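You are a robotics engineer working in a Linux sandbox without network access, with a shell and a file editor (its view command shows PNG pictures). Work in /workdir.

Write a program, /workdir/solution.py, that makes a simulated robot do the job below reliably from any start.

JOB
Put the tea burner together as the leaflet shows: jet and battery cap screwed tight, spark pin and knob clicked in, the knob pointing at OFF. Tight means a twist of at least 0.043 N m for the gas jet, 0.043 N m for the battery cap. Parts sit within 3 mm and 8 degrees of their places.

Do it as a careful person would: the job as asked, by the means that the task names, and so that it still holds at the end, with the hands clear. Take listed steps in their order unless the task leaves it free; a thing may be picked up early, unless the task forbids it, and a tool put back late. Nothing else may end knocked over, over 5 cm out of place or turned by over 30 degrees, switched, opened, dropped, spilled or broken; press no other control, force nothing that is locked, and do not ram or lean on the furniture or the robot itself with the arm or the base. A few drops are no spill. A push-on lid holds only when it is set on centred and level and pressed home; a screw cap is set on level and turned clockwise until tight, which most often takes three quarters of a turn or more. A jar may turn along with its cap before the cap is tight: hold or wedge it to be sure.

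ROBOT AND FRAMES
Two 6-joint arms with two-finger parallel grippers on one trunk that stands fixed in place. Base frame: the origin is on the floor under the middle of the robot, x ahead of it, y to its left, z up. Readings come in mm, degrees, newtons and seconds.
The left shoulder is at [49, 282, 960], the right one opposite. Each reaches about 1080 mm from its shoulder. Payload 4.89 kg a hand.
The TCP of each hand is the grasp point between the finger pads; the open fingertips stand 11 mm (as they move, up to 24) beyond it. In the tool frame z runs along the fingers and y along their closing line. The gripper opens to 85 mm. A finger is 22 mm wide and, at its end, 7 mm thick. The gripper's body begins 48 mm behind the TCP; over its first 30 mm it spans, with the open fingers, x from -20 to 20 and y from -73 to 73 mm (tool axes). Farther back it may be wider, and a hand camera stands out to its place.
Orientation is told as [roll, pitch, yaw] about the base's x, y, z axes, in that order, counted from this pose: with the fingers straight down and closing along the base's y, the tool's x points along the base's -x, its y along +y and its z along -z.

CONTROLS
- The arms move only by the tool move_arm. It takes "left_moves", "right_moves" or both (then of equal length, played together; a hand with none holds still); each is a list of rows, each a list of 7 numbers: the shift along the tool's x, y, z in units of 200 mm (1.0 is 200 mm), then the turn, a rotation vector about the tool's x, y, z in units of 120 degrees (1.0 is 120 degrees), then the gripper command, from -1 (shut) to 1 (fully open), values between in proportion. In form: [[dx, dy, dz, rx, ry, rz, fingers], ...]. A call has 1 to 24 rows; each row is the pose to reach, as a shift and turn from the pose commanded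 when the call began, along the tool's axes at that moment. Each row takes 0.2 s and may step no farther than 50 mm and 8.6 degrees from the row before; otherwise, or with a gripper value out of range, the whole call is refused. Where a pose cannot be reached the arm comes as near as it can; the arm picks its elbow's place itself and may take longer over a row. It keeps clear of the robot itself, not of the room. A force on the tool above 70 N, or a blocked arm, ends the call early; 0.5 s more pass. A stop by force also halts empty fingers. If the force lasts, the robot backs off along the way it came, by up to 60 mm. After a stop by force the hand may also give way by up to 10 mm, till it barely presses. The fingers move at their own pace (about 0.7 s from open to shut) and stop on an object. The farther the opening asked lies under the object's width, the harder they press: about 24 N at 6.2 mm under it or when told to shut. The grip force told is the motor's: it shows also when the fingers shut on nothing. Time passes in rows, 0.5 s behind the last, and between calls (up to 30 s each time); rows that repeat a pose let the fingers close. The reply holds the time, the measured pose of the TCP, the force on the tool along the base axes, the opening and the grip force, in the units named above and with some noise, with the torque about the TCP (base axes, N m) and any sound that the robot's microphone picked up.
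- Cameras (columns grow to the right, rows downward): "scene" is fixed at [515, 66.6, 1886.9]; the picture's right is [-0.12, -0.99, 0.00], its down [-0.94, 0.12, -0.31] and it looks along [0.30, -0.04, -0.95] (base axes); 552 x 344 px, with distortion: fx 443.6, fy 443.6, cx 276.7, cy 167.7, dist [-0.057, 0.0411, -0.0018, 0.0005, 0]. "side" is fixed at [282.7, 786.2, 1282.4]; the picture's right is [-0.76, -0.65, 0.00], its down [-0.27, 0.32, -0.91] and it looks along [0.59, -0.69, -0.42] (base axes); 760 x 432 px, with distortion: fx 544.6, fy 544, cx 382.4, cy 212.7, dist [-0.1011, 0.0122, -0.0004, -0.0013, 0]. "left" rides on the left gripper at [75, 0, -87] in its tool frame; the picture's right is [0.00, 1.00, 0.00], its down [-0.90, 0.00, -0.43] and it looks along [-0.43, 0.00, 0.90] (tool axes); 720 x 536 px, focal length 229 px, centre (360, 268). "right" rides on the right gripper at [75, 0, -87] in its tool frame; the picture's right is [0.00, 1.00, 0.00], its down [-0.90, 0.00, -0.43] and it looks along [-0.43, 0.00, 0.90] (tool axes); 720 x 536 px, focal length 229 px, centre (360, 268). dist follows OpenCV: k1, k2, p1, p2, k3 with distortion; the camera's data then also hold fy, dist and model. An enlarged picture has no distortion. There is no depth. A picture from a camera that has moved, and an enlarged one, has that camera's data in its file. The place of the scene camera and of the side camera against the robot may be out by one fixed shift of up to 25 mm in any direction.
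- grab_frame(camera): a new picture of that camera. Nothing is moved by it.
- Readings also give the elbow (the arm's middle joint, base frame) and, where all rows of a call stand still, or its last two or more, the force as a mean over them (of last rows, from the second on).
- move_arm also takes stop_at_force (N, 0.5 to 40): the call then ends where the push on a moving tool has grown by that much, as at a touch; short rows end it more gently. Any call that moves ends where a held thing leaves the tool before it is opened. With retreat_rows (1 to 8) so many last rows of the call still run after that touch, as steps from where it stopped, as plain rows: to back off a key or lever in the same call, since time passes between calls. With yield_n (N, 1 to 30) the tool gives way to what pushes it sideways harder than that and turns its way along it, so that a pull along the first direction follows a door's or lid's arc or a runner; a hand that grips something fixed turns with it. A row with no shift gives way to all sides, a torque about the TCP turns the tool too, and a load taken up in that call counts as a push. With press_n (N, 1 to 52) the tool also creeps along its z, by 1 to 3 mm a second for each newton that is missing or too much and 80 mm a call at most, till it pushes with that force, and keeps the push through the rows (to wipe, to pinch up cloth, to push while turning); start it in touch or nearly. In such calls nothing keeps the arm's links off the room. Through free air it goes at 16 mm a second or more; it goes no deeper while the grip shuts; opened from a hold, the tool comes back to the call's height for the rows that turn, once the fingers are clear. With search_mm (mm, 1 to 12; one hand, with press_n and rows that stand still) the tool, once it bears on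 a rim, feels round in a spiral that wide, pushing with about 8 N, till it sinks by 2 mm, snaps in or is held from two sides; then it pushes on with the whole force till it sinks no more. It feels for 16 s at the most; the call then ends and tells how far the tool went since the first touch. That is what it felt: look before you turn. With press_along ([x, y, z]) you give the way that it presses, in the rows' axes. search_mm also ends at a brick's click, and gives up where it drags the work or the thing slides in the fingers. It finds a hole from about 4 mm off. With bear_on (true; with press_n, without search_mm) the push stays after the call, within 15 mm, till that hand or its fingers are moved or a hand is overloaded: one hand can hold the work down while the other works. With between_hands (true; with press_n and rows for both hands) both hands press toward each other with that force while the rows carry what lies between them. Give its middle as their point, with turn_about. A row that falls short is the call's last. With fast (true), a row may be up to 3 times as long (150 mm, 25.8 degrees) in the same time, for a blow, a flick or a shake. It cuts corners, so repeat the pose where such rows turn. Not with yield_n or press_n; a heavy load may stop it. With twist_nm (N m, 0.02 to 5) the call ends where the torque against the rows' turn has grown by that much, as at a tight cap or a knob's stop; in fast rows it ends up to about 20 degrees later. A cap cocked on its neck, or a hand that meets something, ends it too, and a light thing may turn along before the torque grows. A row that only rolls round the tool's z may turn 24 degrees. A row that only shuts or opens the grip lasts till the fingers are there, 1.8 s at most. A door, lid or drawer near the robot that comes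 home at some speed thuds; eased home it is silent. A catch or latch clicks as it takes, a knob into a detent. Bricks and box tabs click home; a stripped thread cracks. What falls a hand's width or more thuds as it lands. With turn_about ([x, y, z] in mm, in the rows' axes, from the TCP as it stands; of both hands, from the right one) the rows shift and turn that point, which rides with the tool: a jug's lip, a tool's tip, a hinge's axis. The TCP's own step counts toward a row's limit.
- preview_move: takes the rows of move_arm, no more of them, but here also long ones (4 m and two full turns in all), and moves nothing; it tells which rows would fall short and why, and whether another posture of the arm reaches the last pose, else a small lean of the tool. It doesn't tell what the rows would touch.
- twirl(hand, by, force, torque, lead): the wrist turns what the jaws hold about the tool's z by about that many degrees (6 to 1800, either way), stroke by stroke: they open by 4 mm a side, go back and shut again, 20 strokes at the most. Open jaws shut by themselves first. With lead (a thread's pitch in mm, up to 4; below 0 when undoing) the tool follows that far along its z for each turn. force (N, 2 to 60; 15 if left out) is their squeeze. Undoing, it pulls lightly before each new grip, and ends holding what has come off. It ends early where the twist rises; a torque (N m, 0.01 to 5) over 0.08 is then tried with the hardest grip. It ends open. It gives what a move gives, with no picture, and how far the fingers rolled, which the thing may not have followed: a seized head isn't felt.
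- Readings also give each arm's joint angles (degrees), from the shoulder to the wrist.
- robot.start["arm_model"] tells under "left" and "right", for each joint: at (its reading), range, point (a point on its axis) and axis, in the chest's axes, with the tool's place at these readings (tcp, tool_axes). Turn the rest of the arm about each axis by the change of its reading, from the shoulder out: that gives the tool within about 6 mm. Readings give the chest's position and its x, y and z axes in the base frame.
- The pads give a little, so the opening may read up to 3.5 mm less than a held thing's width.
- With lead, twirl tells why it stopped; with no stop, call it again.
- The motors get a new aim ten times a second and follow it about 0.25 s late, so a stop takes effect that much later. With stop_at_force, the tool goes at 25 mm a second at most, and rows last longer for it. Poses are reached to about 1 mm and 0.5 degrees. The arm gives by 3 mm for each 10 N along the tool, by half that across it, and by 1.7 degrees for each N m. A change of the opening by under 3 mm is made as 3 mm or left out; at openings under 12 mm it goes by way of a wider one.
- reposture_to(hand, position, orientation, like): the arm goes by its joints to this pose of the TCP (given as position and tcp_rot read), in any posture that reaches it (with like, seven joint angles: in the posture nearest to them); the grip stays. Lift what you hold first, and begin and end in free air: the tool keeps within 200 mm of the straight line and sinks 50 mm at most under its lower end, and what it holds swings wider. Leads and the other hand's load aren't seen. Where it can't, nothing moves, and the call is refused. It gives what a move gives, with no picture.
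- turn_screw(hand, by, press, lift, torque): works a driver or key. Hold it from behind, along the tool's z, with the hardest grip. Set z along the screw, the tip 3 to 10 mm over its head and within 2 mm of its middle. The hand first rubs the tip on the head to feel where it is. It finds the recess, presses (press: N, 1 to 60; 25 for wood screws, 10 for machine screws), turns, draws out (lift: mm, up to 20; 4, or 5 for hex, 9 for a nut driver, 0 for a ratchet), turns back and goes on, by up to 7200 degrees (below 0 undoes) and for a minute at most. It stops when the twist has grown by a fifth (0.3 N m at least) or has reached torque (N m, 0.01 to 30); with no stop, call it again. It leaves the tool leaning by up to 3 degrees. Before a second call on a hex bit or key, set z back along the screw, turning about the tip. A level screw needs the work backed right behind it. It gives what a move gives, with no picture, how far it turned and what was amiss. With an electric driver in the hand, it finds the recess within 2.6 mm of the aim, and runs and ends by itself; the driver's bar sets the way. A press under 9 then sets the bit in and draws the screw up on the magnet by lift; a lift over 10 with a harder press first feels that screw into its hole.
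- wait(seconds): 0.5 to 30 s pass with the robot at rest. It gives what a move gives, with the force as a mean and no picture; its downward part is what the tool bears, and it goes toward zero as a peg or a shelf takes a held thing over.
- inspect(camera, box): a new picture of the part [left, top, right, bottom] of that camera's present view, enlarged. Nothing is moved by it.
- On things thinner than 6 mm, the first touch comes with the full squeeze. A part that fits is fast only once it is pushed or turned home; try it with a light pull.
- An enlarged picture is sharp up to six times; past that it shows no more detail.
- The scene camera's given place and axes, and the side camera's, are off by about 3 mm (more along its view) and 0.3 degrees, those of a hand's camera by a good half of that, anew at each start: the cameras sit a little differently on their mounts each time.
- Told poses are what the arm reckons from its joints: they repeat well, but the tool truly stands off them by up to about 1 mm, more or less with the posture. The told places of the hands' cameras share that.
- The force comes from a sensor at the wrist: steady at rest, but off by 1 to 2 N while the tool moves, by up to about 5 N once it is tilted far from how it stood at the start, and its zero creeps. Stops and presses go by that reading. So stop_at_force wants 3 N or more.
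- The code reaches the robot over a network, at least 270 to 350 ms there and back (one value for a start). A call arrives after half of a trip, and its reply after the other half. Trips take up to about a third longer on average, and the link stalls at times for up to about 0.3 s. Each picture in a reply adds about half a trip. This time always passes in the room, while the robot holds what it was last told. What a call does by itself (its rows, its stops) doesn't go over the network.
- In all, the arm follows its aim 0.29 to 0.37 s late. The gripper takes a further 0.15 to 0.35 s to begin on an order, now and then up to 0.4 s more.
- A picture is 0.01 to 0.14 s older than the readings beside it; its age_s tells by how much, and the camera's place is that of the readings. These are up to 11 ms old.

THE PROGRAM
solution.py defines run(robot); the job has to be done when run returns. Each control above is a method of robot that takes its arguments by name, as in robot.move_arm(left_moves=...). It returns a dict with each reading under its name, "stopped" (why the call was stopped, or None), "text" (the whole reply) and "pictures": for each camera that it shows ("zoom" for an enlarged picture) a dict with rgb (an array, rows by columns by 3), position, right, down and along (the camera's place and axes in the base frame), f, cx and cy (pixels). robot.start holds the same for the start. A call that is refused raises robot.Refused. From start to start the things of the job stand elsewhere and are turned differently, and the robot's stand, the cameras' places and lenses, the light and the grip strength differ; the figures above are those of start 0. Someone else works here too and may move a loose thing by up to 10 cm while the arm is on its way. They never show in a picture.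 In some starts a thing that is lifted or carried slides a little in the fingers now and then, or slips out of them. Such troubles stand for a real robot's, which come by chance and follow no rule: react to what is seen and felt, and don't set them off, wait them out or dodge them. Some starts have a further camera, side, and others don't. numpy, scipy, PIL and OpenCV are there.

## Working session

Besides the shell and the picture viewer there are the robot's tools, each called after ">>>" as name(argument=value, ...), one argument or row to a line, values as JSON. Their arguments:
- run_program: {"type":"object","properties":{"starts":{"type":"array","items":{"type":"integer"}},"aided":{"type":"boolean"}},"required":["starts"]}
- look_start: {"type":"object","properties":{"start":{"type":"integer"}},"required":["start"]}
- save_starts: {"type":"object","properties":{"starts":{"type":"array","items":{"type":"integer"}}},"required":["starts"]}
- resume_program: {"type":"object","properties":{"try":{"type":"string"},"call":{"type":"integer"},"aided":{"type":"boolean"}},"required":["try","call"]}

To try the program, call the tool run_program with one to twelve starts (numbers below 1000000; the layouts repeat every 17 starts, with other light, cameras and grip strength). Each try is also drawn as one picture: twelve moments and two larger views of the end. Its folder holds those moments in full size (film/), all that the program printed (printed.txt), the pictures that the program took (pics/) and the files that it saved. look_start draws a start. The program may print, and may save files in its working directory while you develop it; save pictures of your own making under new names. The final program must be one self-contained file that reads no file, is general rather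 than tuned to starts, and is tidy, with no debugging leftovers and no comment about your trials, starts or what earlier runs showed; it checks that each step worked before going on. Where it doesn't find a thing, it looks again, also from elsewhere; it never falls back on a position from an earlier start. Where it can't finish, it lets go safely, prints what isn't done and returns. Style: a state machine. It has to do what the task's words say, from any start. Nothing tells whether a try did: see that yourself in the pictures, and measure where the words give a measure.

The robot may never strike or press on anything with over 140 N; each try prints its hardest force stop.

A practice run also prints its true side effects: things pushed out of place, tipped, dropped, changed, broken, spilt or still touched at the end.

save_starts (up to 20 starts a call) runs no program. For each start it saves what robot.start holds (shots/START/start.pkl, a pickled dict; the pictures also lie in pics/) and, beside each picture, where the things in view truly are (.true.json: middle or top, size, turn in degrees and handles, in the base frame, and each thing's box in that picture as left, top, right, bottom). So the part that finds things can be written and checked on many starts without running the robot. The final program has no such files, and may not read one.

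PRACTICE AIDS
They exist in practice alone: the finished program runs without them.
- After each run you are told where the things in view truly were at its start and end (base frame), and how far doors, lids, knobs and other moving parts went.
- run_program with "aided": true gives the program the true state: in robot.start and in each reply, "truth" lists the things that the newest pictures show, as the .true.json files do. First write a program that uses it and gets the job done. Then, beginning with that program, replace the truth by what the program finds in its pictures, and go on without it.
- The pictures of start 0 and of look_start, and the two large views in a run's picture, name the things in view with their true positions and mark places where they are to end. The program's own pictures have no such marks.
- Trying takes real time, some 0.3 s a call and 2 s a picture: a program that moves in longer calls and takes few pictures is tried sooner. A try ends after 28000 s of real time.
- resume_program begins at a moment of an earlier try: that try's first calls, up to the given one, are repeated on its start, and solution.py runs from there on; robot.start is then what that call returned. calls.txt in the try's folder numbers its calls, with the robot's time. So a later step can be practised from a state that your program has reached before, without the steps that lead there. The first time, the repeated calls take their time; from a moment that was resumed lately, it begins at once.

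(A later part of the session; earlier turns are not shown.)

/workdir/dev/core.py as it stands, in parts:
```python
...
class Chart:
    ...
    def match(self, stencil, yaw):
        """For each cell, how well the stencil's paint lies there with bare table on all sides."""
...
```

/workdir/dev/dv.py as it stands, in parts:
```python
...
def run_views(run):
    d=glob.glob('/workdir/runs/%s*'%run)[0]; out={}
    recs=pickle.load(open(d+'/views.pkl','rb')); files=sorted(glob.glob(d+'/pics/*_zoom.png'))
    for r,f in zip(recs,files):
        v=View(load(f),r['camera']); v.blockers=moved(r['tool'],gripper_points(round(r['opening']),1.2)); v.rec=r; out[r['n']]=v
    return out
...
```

```bash
cd /workdir/runs && grep -v "^.\{10\}==" 013_start13/log.txt | cut -c1-260 | sed -n '1,135p'
```

```text
  0   0.0 calibrated left [73.2, 0.5, -84.4] 0.74
  0   0.0 calibrated right [75.6, 1.3, -86.7] 0.74
  1   1.6     > r 4 {'fast': True} [780.2, -250.1, 1164.9] [0.0, -10.0, -0.1] F [-0.1, -0.2, 0.1] T [0.01, -0.01, 0.01] w 85.20 0.10 
  2   3.3     > l 4 {'fast': True} [779.9, 250.3, 1164.0] [0.0, -10.1, 0.1] F [0.5, -0.6, -0.4] T [0.08, 0.05, 0.0] w 85.20 0.10 
  4   3.3     body [0.28, 0.11]
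  4   3.3     body [0.28, 0.11]
  4   3.3     pan support [0.33]
  4   3.3     drip ring [0.39]
  4   3.3     trivet [0.3]
  4   3.3     block [0.3, 0.02]
  4   3.3     burner cup [0.34]
  4   3.3     flame ring [0.63]
  4   3.3     burner cap [0.54, 0.09]
  4   3.3     knob collar [0.65]
  4   3.3     gas knob [0.27, 0.1, 0.03]
  4   3.3     battery cap [0.42, 0.21, 0.03]
  4   3.3     gas jet [0.5]
  4   3.3     battery [0.25, 0.06]
  4   3.3     spark pin [0.05, 0.04, 0.03]
  4   3.3     block [0.3]
  4   3.3     gas knob [0.27, 0.03]
  4   3.3     battery [0.25, 0.06]
  4   3.3     spark pin [0.27, 0.05, 0.05, 0.04]
  4   3.3 SURVEY body [877.0, -20.0] pan support [872.0, 353.0] drip ring [1042.0, -384.0] trivet [685.0, 342.0] burner cup [783.0, -242.0] flame ring [785.0, -349.0] burner cap [893.0, -206.0] knob collar [862.0, -469.0] battery cap [848.0, 171.0] gas jet [67
  5  19.8     > r 7 {'fast': True} [680.1, -259.8, 805.1] [0.0, -0.3, -0.1] F [0.2, 0.0, 0.3] T [-0.01, 0.02, 0.01] w 0.00 34.70 
  6  23.6     > r 24 {'stop_at_force': 4} [680.1, -259.8, 764.3] [0.0, 0.2, -0.1] F [0.4, -0.3, 0.5] T [0.05, 0.07, 0.02] w 0.00 34.60 stopped in row 15 (right hand): the force on the tool changed by as much as was asked; the commanded pose now lies on the row
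  6  23.6 TABLE True -0.12
  7  24.7     > r 1  [680.5, -259.9, 803.9] [0.0, 0.2, -0.1] F [0.4, -0.6, -0.3] T [0.08, 0.05, 0.0] w 0.00 34.40 
  7  24.7    cost 8.07
  7  24.7 PLAN gas jet right final w 14.20 30.20 pick [671.0 -0.6 767.4 | yaw 155.0 tilt 174.0] spare 199 roll 50 place [877.7 -22.0 850.4 | yaw -77.6 tilt 174.0] spare 12 roll -86
  8  27.3     > l 7 {'fast': True} [469.3, 399.6, 979.9] [0.0, 0.0, -0.1] F [-0.5, -0.3, -0.4] T [0.05, -0.08, 0.0] w 85.20 0.10 
  9  29.2     > r 5 {'fast': True} [672.4, 0.7, 848.0] [0.1, -6.1, -25.3] F [-0.4, -0.5, -0.3] T [0.06, -0.06, 0.01] w 30.00 0.10 
 10  29.2 SEEN gas jet [676.7 -2.2 739.9 | yaw 4.3 tilt 0.0] 0.71 moved [3.6, -0.7, 0.0] turn [0.0, 0.0, -0.7]
 10  29.2 SETBACK gas jet it lay otherwise than it had seemed -> choose
 10  29.2    cost 8.62
 10  29.2 PLAN gas jet right final w 14.20 30.20 pick [673.3 -0.5 768.1 | yaw 154.3 tilt 168.0] spare 208 roll 52 place [878.0 -23.5 851.1 | yaw -77.6 tilt 168.0] spare 18 roll -88
 11  31.3     > r 2 {'fast': True} [673.1, -1.4, 847.3] [0.0, -11.9, -25.8] F [0.1, -0.3, -0.3] T [0.03, 0.0, 0.03] w 30.00 0.10 
 12  31.3 SEEN gas jet [676.1 -2.7 739.9 | yaw 4.3 tilt 0.0] 0.72 moved [-0.6, -0.6, 0.0] turn [0.0, 0.0, 0.1]
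 13  36.0     > r 2 {'stop_at_force': 8} [672.8, -1.3, 767.8] [0.0, -11.8, -25.8] F [0.0, -0.1, 0.0] T [0.01, -0.01, 0.04] w 30.00 0.00 
 14  37.4     > r 1  [672.9, -1.3, 768.0] [0.1, -11.8, -25.8] F [0.0, 0.0, 0.4] T [0.01, 0.0, 0.04] w 14.00 42.70 
 15  42.9     > r 23  [877.8, -21.8, 868.9] [0.0, -11.7, 102.5] F [-0.4, 0.1, 0.2] T [-0.02, -0.05, -0.03] w 14.00 42.90 
 16  42.9 HELD gas jet [877.2 -18.3 841.2 | yaw 12.5 tilt 1.8] 0.94 moved [0.1, 0.2, 0.4] turn [-1.4, -0.5, 0.0]
 16  42.9    loose [877.6 -19.9 842.6 | yaw 12.4 tilt 2.2] 0.95 [0.3, -1.5, 1.5]
 16  42.9 MATE body [881.2 -21.5 739.8 | yaw -2.9 tilt 0.0] 0.74 moved [4.0, -1.7, -0.1] turn [0.0, 0.0, -0.3]
 17  44.6     > r 1  [881.7, -25.4, 862.3] [0.1, -13.5, 102.0] F [0.2, 0.1, -0.4] T [0.0, 0.04, -0.03] w 14.00 42.80 
 18  46.4     > r 10 {'stop_at_force': 5} [881.9, -26.0, 854.0] [0.1, -13.4, 102.0] F [0.3, 0.6, 0.2] T [-0.05, 0.03, -0.01] w 14.00 43.20 stopped in row 5 (right hand): the force on the tool changed by as much as was asked; the commanded pose now lies on the 
 18  46.4 LOWERED True height 3.51 off [-0.1, -0.2]
 18  46.4 SWEEP -155 10
 19  53.2     > r 21 {'twist_nm': 0.1} [878.5, -18.8, 853.7] [0.1, -13.6, -52.8] F [-0.2, -1.8, 2.5] T [0.04, 0.0, 0.03] w 14.00 42.10 
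 19  53.2 STROKE False angle -154.82 turned 154.82 height 3.22
 20  54.6     > r 1  [878.4, -18.6, 853.0] [0.1, -13.6, -52.8] F [0.0, -0.5, 0.2] T [0.07, -0.01, 0.04] w 30.50 0.00 
 21  57.3     > r 9 {'fast': True} [879.5, -24.9, 852.9] [0.3, -13.9, 67.0] F [0.1, -0.2, 0.3] T [0.01, 0.03, -0.03] w 30.50 0.10 
 22  59.0     > r 1  [879.8, -25.0, 852.9] [0.3, -13.9, 66.9] F [1.6, -0.7, 0.5] T [0.0, 0.0, -0.04] w 14.00 42.20 
 23  64.5     > r 17 {'twist_nm': 0.1} [879.1, -19.6, 852.8] [-0.1, -13.8, -52.5] F [3.1, -1.7, -0.1] T [0.09, -0.09, 0.05] w 14.00 43.00 
 23  64.5 STROKE False angle -154.57 turned 274.57 height 2.34
 24  65.9     > r 1  [878.2, -18.5, 853.0] [-0.1, -13.8, -53.0] F [0.1, -0.1, -0.4] T [-0.01, -0.01, 0.02] w 30.00 0.10 
 25  68.6     > r 9 {'fast': True} [879.7, -24.9, 852.0] [0.3, -13.8, 67.8] F [0.3, 0.5, -0.1] T [-0.08, 0.07, -0.03] w 30.00 0.10 
 26  70.3     > r 1  [879.9, -25.0, 852.3] [0.3, -13.8, 67.7] F [1.5, -0.3, 0.4] T [-0.02, 0.04, -0.02] w 14.00 42.80 
 27  77.0     > r 17 {'twist_nm': 0.1} [879.3, -19.4, 851.8] [0.0, -13.6, -53.3] F [2.7, -2.0, -0.5] T [0.01, -0.14, 0.04] w 14.00 42.90 
 27  77.0 STROKE False angle -155.34 turned 395.34 height 1.33
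 28  78.4     > r 1  [878.3, -17.7, 851.6] [0.0, -13.6, -52.8] F [0.0, -0.1, -0.1] T [0.0, -0.01, 0.02] w 30.00 0.10 
 29  81.1     > r 9 {'fast': True} [879.0, -25.3, 852.4] [0.1, -13.4, 66.4] F [0.3, 0.4, 0.1] T [-0.06, 0.08, -0.01] w 30.00 0.10 
 30  82.8     > r 1  [879.7, -25.2, 852.6] [0.2, -13.4, 66.3] F [-1.3, 1.2, 0.3] T [-0.06, 0.13, 0.0] w 14.00 43.10 
 31  87.7     > r 16 {'twist_nm': 0.1} [878.9, -18.9, 852.1] [0.0, -13.7, -52.6] F [-0.5, -1.8, 2.4] T [-0.06, -0.1, 0.03] w 14.00 42.60 
 31  87.7 STROKE False angle -154.64 turned 514.64 height 1.63
 32  89.2     > r 1  [878.7, -19.0, 851.1] [0.3, -13.3, -52.7] F [-0.3, -0.1, 0.0] T [0.01, -0.05, 0.04] w 30.00 0.10 
 33  91.9     > r 9 {'fast': True} [879.6, -25.3, 852.0] [0.1, -13.3, 67.4] F [0.0, 0.4, 0.1] T [-0.09, 0.02, -0.02] w 30.00 0.00 
 34  93.4     > r 1  [879.8, -25.2, 851.9] [0.1, -13.3, 67.3] F [0.8, 0.4, -0.2] T [-0.11, 0.01, -0.02] w 14.00 43.00 
 35  98.9     > r 17 {'twist_nm': 0.1} [878.7, -19.0, 851.8] [0.3, -13.8, -53.2] F [4.3, -1.0, 0.3] T [-0.07, 0.0, 0.03] w 14.00 42.80 
 35  98.9 STROKE False angle -155.17 turned 635.17 height 1.34
 36 100.8     > r 1  [878.7, -19.1, 851.8] [0.2, -13.8, -53.1] F [0.2, 0.1, -0.2] T [-0.05, 0.01, 0.02] w 30.00 0.00 
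 37 103.5     > r 9 {'fast': True} [878.1, -24.3, 851.4] [0.5, -13.6, 66.8] F [0.1, -0.1, 0.4] T [-0.02, 0.05, -0.03] w 30.00 0.00 
 38 105.1     > r 1  [879.6, -24.9, 851.8] [0.3, -13.5, 66.7] F [2.1, -1.3, 0.3] T [-0.12, -0.08, -0.06] w 14.00 42.20 
 39 111.2     > r 16 {'twist_nm': 0.1} [879.1, -19.4, 851.8] [0.2, -13.5, -52.6] F [3.0, -2.4, 0.5] T [-0.06, -0.05, 0.04] w 14.00 43.60 
 39 111.2 STROKE False angle -154.60 turned 754.60 height 1.32
 40 112.9     > r 1  [877.6, -17.3, 851.0] [0.2, -13.5, -52.6] F [0.2, -0.2, -0.2] T [0.01, 0.02, 0.03] w 30.00 0.10 
 41 115.6     > r 9 {'fast': True} [879.1, -26.0, 851.3] [0.5, -13.7, 67.1] F [0.0, 0.1, -0.2] T [-0.02, 0.02, -0.04] w 30.00 0.10 
 42 117.1     > r 1  [879.3, -26.0, 851.2] [0.5, -13.7, 67.1] F [1.1, -0.5, 0.2] T [-0.01, 0.07, -0.02] w 14.00 43.10 
 43 121.7     > r 17 {'twist_nm': 0.1} [878.3, -18.4, 850.7] [-0.1, -13.8, -53.1] F [-3.6, -3.3, 0.2] T [-0.03, 0.15, 0.0] w 14.00 42.60 
 43 121.7 STROKE False angle -155.17 turned 875.17 height 0.24
 44 123.6     > r 1  [878.3, -18.5, 850.8] [-0.1, -13.8, -53.2] F [0.2, -0.3, -0.5] T [0.02, -0.01, 0.03] w 30.00 0.10 
 45 126.3     > r 9 {'fast': True} [880.6, -24.2, 850.9] [0.3, -13.8, 67.0] F [-0.2, 0.5, 0.2] T [-0.09, -0.01, -0.03] w 30.00 0.00 
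 46 127.9     > r 1  [880.3, -24.1, 851.0] [0.3, -13.8, 67.0] F [-1.0, 0.5, 0.8] T [-0.05, 0.02, -0.05] w 14.00 43.10 
 47 132.8     > r 16 {'twist_nm': 0.1} [879.3, -20.3, 850.7] [0.1, -13.9, -53.0] F [1.5, -3.3, 1.0] T [0.02, -0.08, 0.04] w 14.00 42.60 
 47 132.8 STROKE False angle -155.02 turned 995.02 height 0.25
 48 134.3     > r 1  [878.3, -18.5, 850.3] [0.1, -13.9, -53.0] F [0.2, -0.3, -0.5] T [0.01, 0.0, 0.02] w 30.00 0.10 
 49 136.9     > r 9 {'fast': True} [879.4, -24.9, 850.9] [0.5, -13.6, 67.2] F [-0.2, -0.2, -0.1] T [0.0, 0.01, -0.03] w 30.00 0.10 
 50 138.5     > r 1  [879.7, -25.1, 850.8] [0.4, -13.6, 67.1] F [1.4, -0.7, 0.5] T [-0.06, -0.01, -0.05] w 14.00 42.60 
 51 142.4     > r 16 {'twist_nm': 0.1} [877.4, -21.2, 850.8] [0.1, -13.7, -8.4] F [0.7, -0.1, 0.4] T [0.05, 0.02, -0.04] w 14.00 42.90 stopped in row 11 (right hand): the torque grew by the amount asked; the commanded pose is now the measured one
 51 142.4 STROKE True angle -110.42 turned 1070.42 height 0.33
 52 144.9     > r 10 {'twist_nm': 0.1} [877.5, -20.8, 850.7] [-0.1, -13.6, -17.7] F [0.5, -1.6, 0.2] T [0.03, -0.04, -0.01] w 14.00 42.80 stopped in row 6 (right hand): the torque grew by the amount asked; the commanded pose is now the measured one
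 52 144.9 STROKE True angle -119.77 turned 1079.77 height 0.23
 53 146.6     > r 1  [877.5, -20.8, 850.7] [-0.1, -13.6, -17.7] F [-0.1, -0.6, 0.0] T [0.05, 0.0, 0.04] w 30.00 0.00 
 54 147.9     > r 2  [877.6, -20.9, 895.4] [0.0, -13.6, -17.7] F [0.0, -0.3, -0.7] T [0.03, -0.02, 0.02] w 30.00 0.10 
 55 147.9 CHECK gas jet [880.2 -22.1 823.7 | yaw -107.5 tilt 1.3] 0.79 moved [-0.9, -0.6, 0.9] turn [0.6, 1.2, 0.2]
 55 147.9    cost 1.01
 55 147.9 PLAN drip ring right final w 4.80 20.80 pick [977.4 -366.8 771.7 | yaw 75.1 tilt 171.0] spare 41 roll 100 place [877.8 -88.2 841.7 | yaw 177.1 tilt 171.0] spare 51 roll 14
 56 151.9     > r 8 {'fast': True} [978.0, -366.9, 802.1] [9.0, 0.0, -104.7] F [0.2, 0.4, -0.1] T [-0.08, 0.03, 0.01] w 21.20 0.00 
 57 151.9 SEEN drip ring [1041.7 -381.8 739.9 | yaw -105.4 tilt 0.0] 0.46 moved [-0.2, 2.2, 0.0] turn [0.0, 0.0, -0.4]
 58 155.8     > r 1 {'stop_at_force': 8} [977.8, -363.4, 771.5] [9.0, 0.0, -105.6] F [-0.2, -0.2, 0.5] T [0.0, -0.01, 0.03] w 21.20 0.10 
 59 157.5     > r 1  [977.8, -363.4, 771.8] [9.1, 0.0, -105.7] F [-0.3, -0.2, 0.6] T [0.01, -0.01, 0.01] w 4.80 41.20 
 60 163.4     > r 24  [875.6, -89.1, 862.6] [9.3, 0.1, -2.6] F [0.0, -0.1, -0.4] T [-0.08, 0.02, -0.01] w 4.80 40.30 
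 61 163.4 HELD drip ring [878.9 -23.4 828.4 | yaw -2.5 tilt 1.8] 0.61 moved [-0.4, -1.2, -2.7] turn [-2.1, 0.1, 0.1]
 61 163.4    loose [878.9 -23.3 828.2 | yaw -1.5 tilt 1.6] 0.62 [-0.0, 0.1, -0.2]
 61 163.4 MATE body [880.8 -22.5 739.2 | yaw -2.8 tilt 0.0] 0.72 moved [-0.4, -1.0, -0.7] turn [0.0, 0.0, 0.1]
 62 165.1     > r 1  [877.1, -88.6, 856.7] [10.6, 0.2, -3.1] F [-0.1, -0.1, -0.3] T [-0.08, 0.0, -0.03] w 4.80 40.30 
 63 168.3     > r 12 {'stop_at_force': 5} [877.3, -89.0, 841.5] [11.1, -0.2, -3.1] F [0.2, 0.7, 0.4] T [-0.07, -0.01, -0.02] w 4.80 40.80 stopped in row 12 (right hand): the force on the tool changed by as much as was asked; the commanded pose now lies on the 
 63 168.3 LOWERED True height -0.50 off [0.7, 0.2]
 64 169.7     > r 1  [877.3, -89.1, 841.5] [11.1, -0.2, -3.1] F [0.0, 0.3, 0.3] T [-0.06, 0.01, -0.02] w 20.80 0.00 
 65 171.0     > r 2  [877.1, -89.2, 886.1] [11.1, -0.3, -3.1] F [-0.2, 0.5, -0.8] T [-0.07, -0.03, 0.0] w 20.80 0.00 
 66 171.0 CHECK drip ring [881.5 -22.7 808.1 | yaw -2.8 tilt 0.3] 0.69 moved [0.7, -0.1, -1.8] turn [-0.3, 0.1, 0.0]
 66 171.0    cost 1.16
 66 171.0 PLAN spark pin right final w 10 26 pick [759.9 193.4 798.3 | yaw -146.3 tilt 168.0] spare 42 roll 0 place [913.4 -26.0 854.6 | yaw -152.8 tilt 168.0] spare 27 roll -10
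 67 174.2     > r 6 {'fast': True} [757.8, 193.5, 836.0] [0.1, -11.9, 34.0] F [0.2, -1.0, 0.4] T [0.12, 0.05, 0.02] w 26.00 0.10 
 68 174.2 SEEN spark pin [766.2 194.9 754.9 | yaw 3.7 tilt 0.0] 0.80 moved [3.2, -0.6, 0.0] turn [0.0, 0.0, 0.0]
 68 174.2 NEIGHBOUR block [740.4 193.1 739.9 | yaw 3.7 tilt 0.0] 0.72 moved [3.5, -1.0, 0.0] turn [0.0, 0.0, 0.0]
 69 177.2     > r 1 {'stop_at_force': 8} [763.8, 192.4, 798.5] [0.2, -11.9, 33.9] F [0.1, 0.3, 0.7] T [-0.09, 0.04, 0.0] w 26.00 0.10 
 70 178.9     > r 1  [763.8, 192.4, 798.5] [0.2, -11.9, 33.9] F [0.2, 0.6, 0.6] T [-0.09, 0.05, -0.01] w 10.00 42.70 
 71 182.2     > r 12  [912.4, -26.2, 874.5] [0.0, -12.1, 26.9] F [0.0, -0.1, 0.6] T [-0.03, 0.03, 0.0] w 10.00 43.10 
 72 182.2 HELD spark pin [916.3 -24.9 831.0 | yaw 26.9 tilt 1.2] 0.74 moved [0.8, -0.2, 0.1] turn [-0.7, -0.9, 0.0]
 72 182.2    loose [916.5 -24.8 830.7 | yaw 27.0 tilt 1.1] 0.75 [0.2, 0.1, -0.3]
 72 182.2 MATE body [881.0 -22.0 739.8 | yaw -2.8 tilt 0.0] 0.74 moved [0.2, 0.5, -0.1] turn [0.0, 0.0, 0.1]
 73 183.8     > r 1  [913.5, -26.3, 868.0] [0.9, -11.8, 27.2] F [0.1, -0.3, 0.3] T [0.02, 0.05, 0.01] w 10.00 42.90 
 74 186.1     > r 12 {'stop_at_force': 5} [913.9, -25.6, 860.6] [1.1, -11.4, 26.7] F [0.5, 0.2, 1.8] T [-0.07, 0.04, 0.0] w 10.00 43.10 stopped in row 7 (right hand): the force on the tool changed by as much as was asked; the commanded pose now lies on the row
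 74 186.1 LOWERED True height 5.84 off [-0.0, 0.0]
 75 195.0     > r 3 {'press_n': 8, 'search_mm': 4, 'press_along': [0.2, -0.02, 0.98]} [915.3, -26.5, 857.4] [2.0, -11.5, 26.1] F [-0.5, 0.5, 0.9] T [-0.02, 0.02, 0.0] w 10.00 43.10 the right tool went since the first touch: [1.2, -0.8, -2.4] | stopped in row 3
 75 195.0 SEARCHED height 2.66 off [1.2, -0.3]
 76 212.5     > r 3 {'press_n': 30, 'search_mm': 2, 'press_along': [0.2, -0.03, 0.98]} [914.9, -26.4, 856.2] [2.0, -11.9, 25.3] F [1.4, 0.5, 9.8] T [0.03, -0.03, 0.0] w 10.00 42.60 the right tool went since the first touch: [-0.4, 0.0, -1.4]
 76 212.5 PRESSED height 1.48 time: 212.5
left_position: [469.8, 399.3, 980.5]
left_tcp_rot: [0.0, 0.0, -0.1]
left_wrist_force: [-0.7, -0.3, -0.3]
left_mean force: [-0.15, -0.32, -0.08]
left_torque: [0.04, -0.11, 0.01]
left_grip_width: 85.2
```

View /workdir/runs/013_start13/film.png

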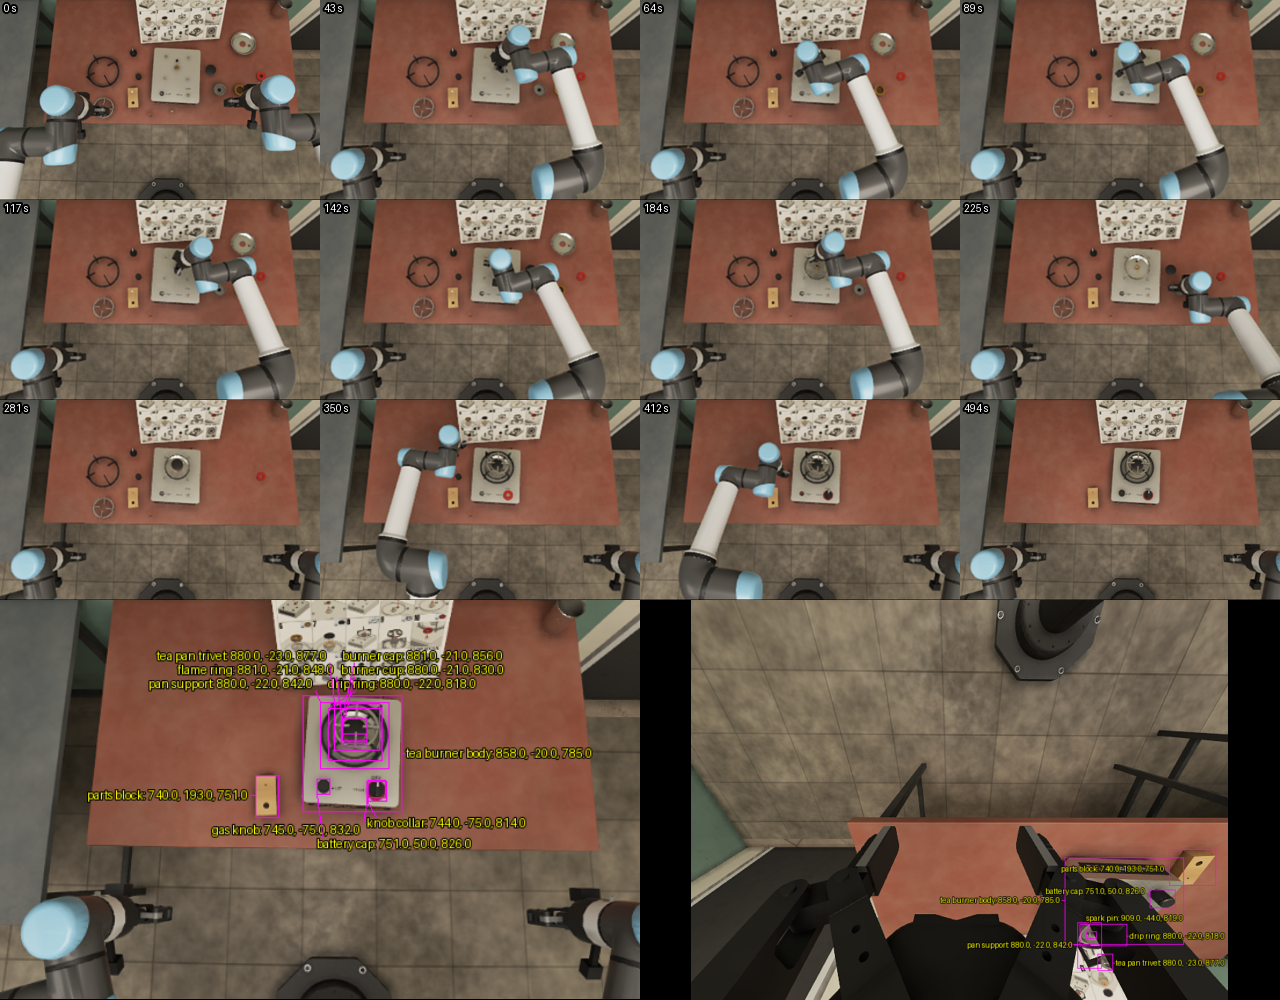

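```bash
cd /workdir/dev && cat > lg.py <<'EOF'
"""lg.py RUN [from] [to] [-v]: compact log"""
import sys,re,glob
a=[x for x in sys.argv[1:] if not x.startswith('-')]; v='-v' in sys.argv; q='-q' in sys.argv
d=glob.glob('/workdir/runs/%s'%a[0])[0]; lo=int(a[1]) if len(a)>1 else 0; hi=int(a[2]) if len(a)>2 else 9999
for l in open(d+'/log.txt'):
    m=re.match(r' *(\d+) +([\d.]+) (.*)',l)
    if not m or not lo<=int(m[1])<=hi: continue
    t=m[3]
    if t.startswith('==') or t.startswith('   cost') or t.startswith('   loose'): continue
    if t.startswith('    >'):
        if not v and not (('press_n' in t or 'sound' in t or 'heard' in t) and not q): continue
    elif t.startswith('    ') and not v: continue
    if q and not t.startswith(('SETBACK','PLAN','CHECK','SLID','PRESSED','PULLED','SEARCHED','TIGHT')): continue
    t=t.replace('the force on the tool changed by as much as was asked; the commanded pose now lies on the row','touch').replace('the torque grew by the amount asked; the commanded pose is now the measured one','twist').replace(', ',' ').replace("'",'').replace(' | yaw',' y').replace(' tilt',' t').replace('the right tool went since the first touch','went').replace('the left tool went since the first touch','went')
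    t=re.sub(r'press_along: \[.*?\]','',t); t=re.sub(r'\((left|right) hand\)','',t)
    print(m[1],t[:int(330)].strip())
EOF
grep -A32 PRESSED ../runs/013_start13/log.txt | grep -v "^left\|^right_\(joint\|elbow\)\|^chest" | cut -c1-400 | head -50; python lg.py 013_start13 77
```

```text
 76 212.5 PRESSED height 1.48 time: 212.5
right_position: [914.9, -26.4, 856.2]
right_tcp_rot: [2.0, -11.9, 25.3]
right_wrist_force: [1.4, 0.5, 9.8]
right_mean force: [-0.5, 2.26, 8.06]
right_torque: [0.03, -0.03, 0.0]
right_grip_width: 10.0
right_gripper_force: 42.6
right joints allow a turn about the tool's z of: [180.0, -160.0]
the right tool went since the first touch: [-0.4, 0.0, -1.4]
 77 213.9     > r 3  [914.9, -26.4, 856.1] [2.0, -11.9, 25.3] F [1.8, 0.8, 9.7] T [0.02, 0.0, 0.0] w 10.00 42.70 
 78 215.4     > r 3  [915.0, -26.5, 856.1] [2.2, -11.8, 25.9] F [2.3, 0.3, 7.0] T [0.03, -0.07, -0.01] w 10.00 42.30 
 78 215.4 PULLED 9.70 7.00 1.38
 79 216.5     > r 1  [915.0, -26.5, 856.1] [2.2, -11.9, 25.9] F [2.0, 0.3, 8.7] T [0.0, -0.04, -0.01] w 10.00 42.60 
 79 216.5 == release
 80 218.4     > r 1  [914.6, -26.8, 855.6] [2.2, -11.9, 25.9] F [0.2, 0.0, 0.5] T [-0.04, 0.04, 0.0] w 25.50 0.00 
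 81 219.7     > r 2  [913.6, -26.2, 895.3] [1.9, -11.3, 25.9] F [0.0, 0.2, -0.3] T [-0.05, 0.02, -0.03] w 25.50 0.10 
 81 219.7 == check
 82 219.7 CHECK spark pin [918.0 -26.2 810.9 | yaw 27.2 tilt 2.0] 0.24 moved [1.0, -2.4, -0.3] turn [-2.0, -0.5, -0.0]
 82 219.7 == choose
--
164 382.2 PRESSED height -0.44 time: 382.2
right_position: [469.2, -398.6, 980.8]
right_tcp_rot: [-0.2, 0.0, 0.0]
right_wrist_force: [0.5, 0.2, -0.4]
right_mean force: [0.73, 0.33, -0.56]
right_torque: [-0.03, 0.05, -0.01]
right_grip_width: 85.2
right_gripper_force: 0.1
the left tool went since the first touch: [-1.4, 0.2, -1.3]
heard: snap
stopped in row 3 (left hand): it sank and bears again, or is held from two sides; the commanded pose is now the measured one ['stopped', 'text', 'time', 'chest position', 'chest axes', 'truth', 'pictures', 'arm_model', '1.62 times; it has an f, cx and cy of its own', '1.64 times; it has an f, cx and cy of its own', '6.00 times; it has an f, cx and cy of its own', '5.96 times; it has an f, cx and c
165 383.7     > l 3  [739.9, -74.5, 858.1] [-0.4, -12.9, -2.5] F [2.4, -1.1, 0.9] T [0.07, 0.26, 0.01] w 12.00 43.10 
166 385.3     > l 3  [739.9, -74.5, 858.1] [-0.4, -13.0, -2.5] F [2.0, -0.8, -2.1] T [-0.04, 0.35, 0.0] w 12.00 43.30 
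166 385.3 PULLED 0.90 -2.10 -0.43
167 386.4     > l 1  [739.9, -74.5, 858.1] [-0.4, -13.0, -2.5] F [-1.1, 0.1, 0.7] T [0.07, 0.2, 0.02] w 12.00 42.40 
167 386.4 == release
168 387.9     > l 1  [739.7, -74.5, 858.1] [-0.4, -13.5, -2.5] F [0.4, -0.3, 0.1] T [0.05, 0.05, 0.01] w 27.50 0.00 
169 389.1     > l 2  [739.8, -74.3, 902.8] [-0.4, -13.6, -2.5] F [0.1, -0.4, -0.8] T [0.05, -0.01, 0.01] w 27.50 0.10 
169 389.1 == check
78 PULLED 9.70 7.00 1.38
82 CHECK spark pin [918.0 -26.2 810.9 y 27.2 t 2.0] 0.24 moved [1.0 -2.4 -0.3] turn [-2.0 -0.5 -0.0]
82 PLAN burner cup right final w 58 74 pick [781.6 -241.8 780.7 y -180.0 t 174.0] spare 208 roll 3 place [879.7 -22.7 853.7 y -152.8 t 174.0] spare 31 roll -10
84 SEEN burner cup [783.8 -239.9 739.9 y 0.0 t 0.0] 0.67 moved [0.8 2.0 0.0] turn [0.0 0.0 0.0]
88 HELD burner cup [881.3 -21.9 834.6 y 27.1 t 0.8] 0.63 moved [0.2 -0.3 -0.1] turn [-0.5 -0.3 0.0]
88 MATE body [881.0 -22.1 740.0 y -2.5 t 0.0] 0.77 moved [-0.0 -0.0 0.1] turn [0.0 0.0 0.2]
90 LOWERED True height 0.04 off [0.2 -0.6]
93 CHECK burner cup [881.6 -21.5 812.6 y 27.5 t 0.2] 0.64 moved [0.6 0.6 -0.3] turn [-0.1 -0.2 0.0]
93 PLAN flame ring right final w 58 74 pick [783.7 -349.5 767.9 y -180.0 t 174.0] spare 226 roll -5 place [879.4 -22.9 867.9 y -152.5 t 174.0] spare 28 roll -10
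95 SEEN flame ring [786.4 -347.6 739.9 y 0.0 t 0.0] 0.71 moved [0.9 1.8 0.0] turn [0.0 0.0 0.0]
99 HELD flame ring [880.2 -21.6 859.2 y 27.6 t 0.4] 0.79 moved [-0.0 -0.2 0.2] turn [-0.5 0.2 -0.0]
99 MATE burner cup [881.4 -21.3 812.7 y 27.5 t 0.0] 0.62 moved [0.4 0.8 -0.1] turn [0.0 0.0 0.0]
101 LOWERED True height -0.06 off [0.5 0.3]
104 CHECK flame ring [881.8 -21.6 839.8 y 27.5 t 0.4] 0.81 moved [0.3 -0.3 -0.1] turn [-0.4 0.2 0.0]
104 PLAN burner cap right final w 54 70 pick [893.9 -204.4 769.3 y -135.0 t 168.0] spare 107 roll -41 place [883.4 -20.9 879.3 y -167.5 t 168.0] spare 46 roll 5
106 SEEN burner cap [893.8 -203.2 739.9 y 0.0 t 0.0] 0.72 moved [1.3 2.6 0.0] turn [0.0 0.0 0.0]
110 HELD burner cap [881.6 -20.5 868.5 y 12.5 t 1.1] 0.76 moved [0.4 -0.1 -0.3] turn [-0.9 0.2 -0.0]
110 MATE flame ring [881.8 -21.1 840.0 y 27.5 t 0.0] 0.86 moved [0.4 0.2 0.1] turn [0.0 0.0 0.0]
112 LOWERED True height 0.18 off [-0.4 -0.1]
115 CHECK burner cap [881.6 -21.2 849.3 y 12.5 t 0.2] 0.68 moved [-0.2 -0.2 -0.6] turn [-0.1 -0.1 0.0]
115 PLAN pan support left final w 45.50 61.50 pick [839.3 403.6 817.0 y -149.5 t 174.0] spare 164 roll -22 place [838.9 21.1 887.5 y -137.5 t 174.0] spare 43 roll -62
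118 SEEN pan support [873.2 352.4 739.9 y 165.8 t 0.0] 0.44 moved [1.7 -0.3 0.0] turn [0.0 0.0 90.3]
122 HELD pan support [879.5 -21.7 826.7 y -3.2 t 0.6] 0.54 moved [-0.2 0.7 0.5] turn [-0.4 0.2 -0.3]
122 MATE body [879.9 -21.8 739.6 y -2.8 t 0.0] 0.68 moved [-1.1 0.2 -0.2] turn [0.0 0.0 -0.3]
124 LOWERED True height -0.04 off [-0.1 -0.0]
127 CHECK pan support [879.6 -22.7 810.0 y -3.2 t 0.6] 0.56 moved [-0.4 -0.9 -0.4] turn [-0.3 0.5 -0.4]
127 PLAN trivet left final w 4.60 20.60 pick [652.3 347.3 776.2 y 171.0 t 168.0] spare 383 roll 16 place [846.6 -20.2 903.7 y 177.2 t 168.0] spare 51 roll -18
129 SEEN trivet [687.0 341.8 739.9 y 81.1 t 0.0] 0.55 moved [1.8 -0.2 0.0] turn [0.0 0.0 90.1]
133 HELD trivet [880.3 -23.0 887.6 y 176.9 t 1.0] 0.56 moved [0.2 -0.1 0.4] turn [-0.6 -0.9 -0.0]
133 MATE pan support [879.7 -22.7 810.3 y -3.0 t 0.0] 0.61 moved [-0.2 -0.9 -0.1] turn [0.0 0.0 -0.2]
135 LOWERED True height 0.51 off [0.5 0.2]
138 CHECK trivet [879.1 -22.8 866.5 y 177.4 t 0.4] 0.62 moved [-0.6 -0.0 -0.9] turn [-0.1 0.4 0.2]
138 PLAN knob collar right final w 48 64 pick [862.3 -469.3 763.1 y 165.0 t 180.0] spare 122 roll 1 place [744.1 -75.3 833.1 y -167.8 t 180.0] spare 152 roll 4
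141 SEEN knob collar [862.9 -466.9 739.9 y 0.0 t 0.0] 0.60 moved [0.6 2.4 0.0] turn [0.0 0.0 0.0]
145 HELD knob collar [743.2 -76.1 831.6 y 12.5 t 0.6] 0.78 moved [0.8 0.1 -0.0] turn [0.2 0.5 -0.0]
145 MATE body [879.9 -21.3 740.4 y -2.5 t 0.0] 0.79 moved [-0.0 0.5 0.5] turn [0.0 0.0 0.3]
147 LOWERED True height -0.11 off [0.5 -0.1]
150 CHECK knob collar [745.0 -75.8 809.1 y 12.5 t 0.3] 0.86 moved [0.6 -0.4 -0.8] turn [-0.2 -0.2 0.0]
150 PLAN gas knob left final w 11.50 27.50 pick [973.4 190.8 779.3 y 15.7 t 168.0] spare 25 roll 157 place [748.8 -75.7 857.8 y 177.5 t 168.0] spare 19 roll -22
153 SEEN gas knob [982.1 202.0 739.9 y 10.5 t 0.0] 0.81 moved [4.6 10.0 0.0] turn [0.0 0.0 174.8]
153 SETBACK gas knob it lay otherwise than it had seemed -> choose
153 PLAN gas knob left final w 11.50 27.50 pick [977.9 201.2 779.3 y -169.5 t 168.0] spare 26 roll -16 place [740.1 -75.3 857.8 y 177.5 t 168.0] spare 116 roll -25
156 SEEN gas knob [981.1 201.8 739.9 y 10.1 t 0.0] 0.74 moved [-1.0 -0.2 0.0] turn [0.0 0.0 -0.4]
160 HELD gas knob [744.4 -75.3 842.3 y -2.8 t 0.6] 0.88 moved [0.8 0.2 -0.3] turn [0.7 -0.1 0.0]
160 MATE body [878.4 -21.4 739.8 y -2.7 t 0.0] 0.78 moved [-1.5 -0.1 -0.1] turn [0.0 0.0 -0.2]
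162 LOWERED True height 9.47 off [1.2 0.3]
163 > l 3 {press_n: 8 search_mm: 4 } [741.2 -74.8 859.6] [-0.5 -11.4 -2.7] F [-1.4 0.6 1.0] T [0.0 -0.06 -0.01] w 12.00 43.10 went: [1.5 -0.4 0.2] | stopped in row 3 : it sank and bears again or is held from two sides; the commanded pose is now the measured one
163 SEARCHED height 0.94 off [2.6 0.0]
164 > l 3 {press_n: 30 search_mm: 2 } [739.9 -74.5 858.1] [-0.4 -12.9 -2.5] F [0.3 -0.3 1.3] T [0.11 0.24 0.0] w 12.00 42.40 went: [-1.4 0.2 -1.3] | heard: snap | stopped in row 3 : it sank and bears again or is held from two sides; the commanded pose is now the measured one
164 PRESSED height -0.44 time: 382.2
166 PULLED 0.90 -2.10 -0.43
170 CHECK gas knob [744.5 -74.7 817.4 y -2.6 t 1.3] 0.87 moved [1.7 0.4 -1.0] turn [0.1 1.3 0.0]
170 PLAN battery left final w 14.20 30.20 pick [651.6 105.8 803.6 y 165.0 t 180.0] spare 254 roll -1 place [748.6 49.7 849.6 y 162.3 t 180.0] spare 133 roll 0
172 SEEN battery [654.1 105.5 739.9 y 0.0 t 0.0] 0.76 moved [2.4 -0.3 0.0] turn [0.0 0.0 0.0]
176 HELD battery [747.9 50.1 834.0 y -17.8 t 1.0] 0.81 moved [-0.4 0.4 -0.1] turn [0.5 0.4 -0.0]
176 MATE body [878.8 -21.4 740.0 y -2.8 t 0.0] 0.72 moved [0.4 0.0 0.1] turn [0.0 0.0 -0.2]
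178 LOWERED True height -3.54 off [0.7 -0.2]
181 CHECK battery [746.6 51.1 783.3 y -17.8 t 2.6] 0.89 moved [-2.6 0.9 -2.5] turn [0.9 2.4 0.0]
181 PLAN battery cap left final w 30 46 pick [847.9 171.2 773.8 y 165.0 t 180.0] spare 99 roll 6 place [749.2 50.1 847.8 y -47.8 t 180.0] spare 133 roll -150
183 SEEN battery cap [847.9 170.4 739.9 y 0.0 t 0.0] 0.02 moved [0.0 -0.7 0.0] turn [0.0 0.0 0.0]
183 SETBACK battery cap it was not where it had been -> survey
187 SURVEY body [879.0 -24.0] gas jet [879.0 -24.0] drip ring [879.0 -24.0] spark pin [915.0 -26.0] burner cup [880.0 -23.0] flame ring [880.0 -23.0] burner cap [880.0 -23.0] pan support [879.0 -25.0] trivet [879.0 -25.0] knob collar [744.0 -77.0] gas knob [744.0 -77.0] battery [750.0 47.0] block [737.0 193.0] battery cap [824.0 223
187 PLAN battery cap left final w 30 46 pick [824.2 223.4 773.8 y 180.0 t 180.0] spare 137 roll -4 place [749.9 47.5 847.8 y -47.9 t 180.0] spare 132 roll -150
190 SEEN battery cap [825.5 223.2 739.9 y 0.0 t 0.0] 0.70 moved [1.3 -0.3 0.0] turn [0.0 0.0 0.0]
194 HELD battery cap [749.3 47.3 835.1 y 131.9 t 1.5] 0.82 moved [-0.3 0.6 -0.4] turn [1.1 0.7 -0.0]
194 MATE body [879.6 -22.8 740.0 y -3.3 t 0.0] 0.85 moved [0.1 1.3 0.1] turn [0.0 0.0 -0.4]
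196 LOWERED True height 3.49 off [0.1 0.1]
196 SWEEP -310 10
198 STROKE False angle -310.12 turned 310.12 height 1.88
204 STROKE False angle -310.33 turned 625.33 height -1.82
209 STROKE True angle -91.94 turned 721.94 height -0.22
210 STROKE True angle -94.34 turned 724.34 height -0.22
213 CHECK battery cap [750.6 50.1 812.4 y 37.4 t 1.2] 0.79 moved [0.1 0.4 -1.4] turn [0.7 -1.0 0.0]
```

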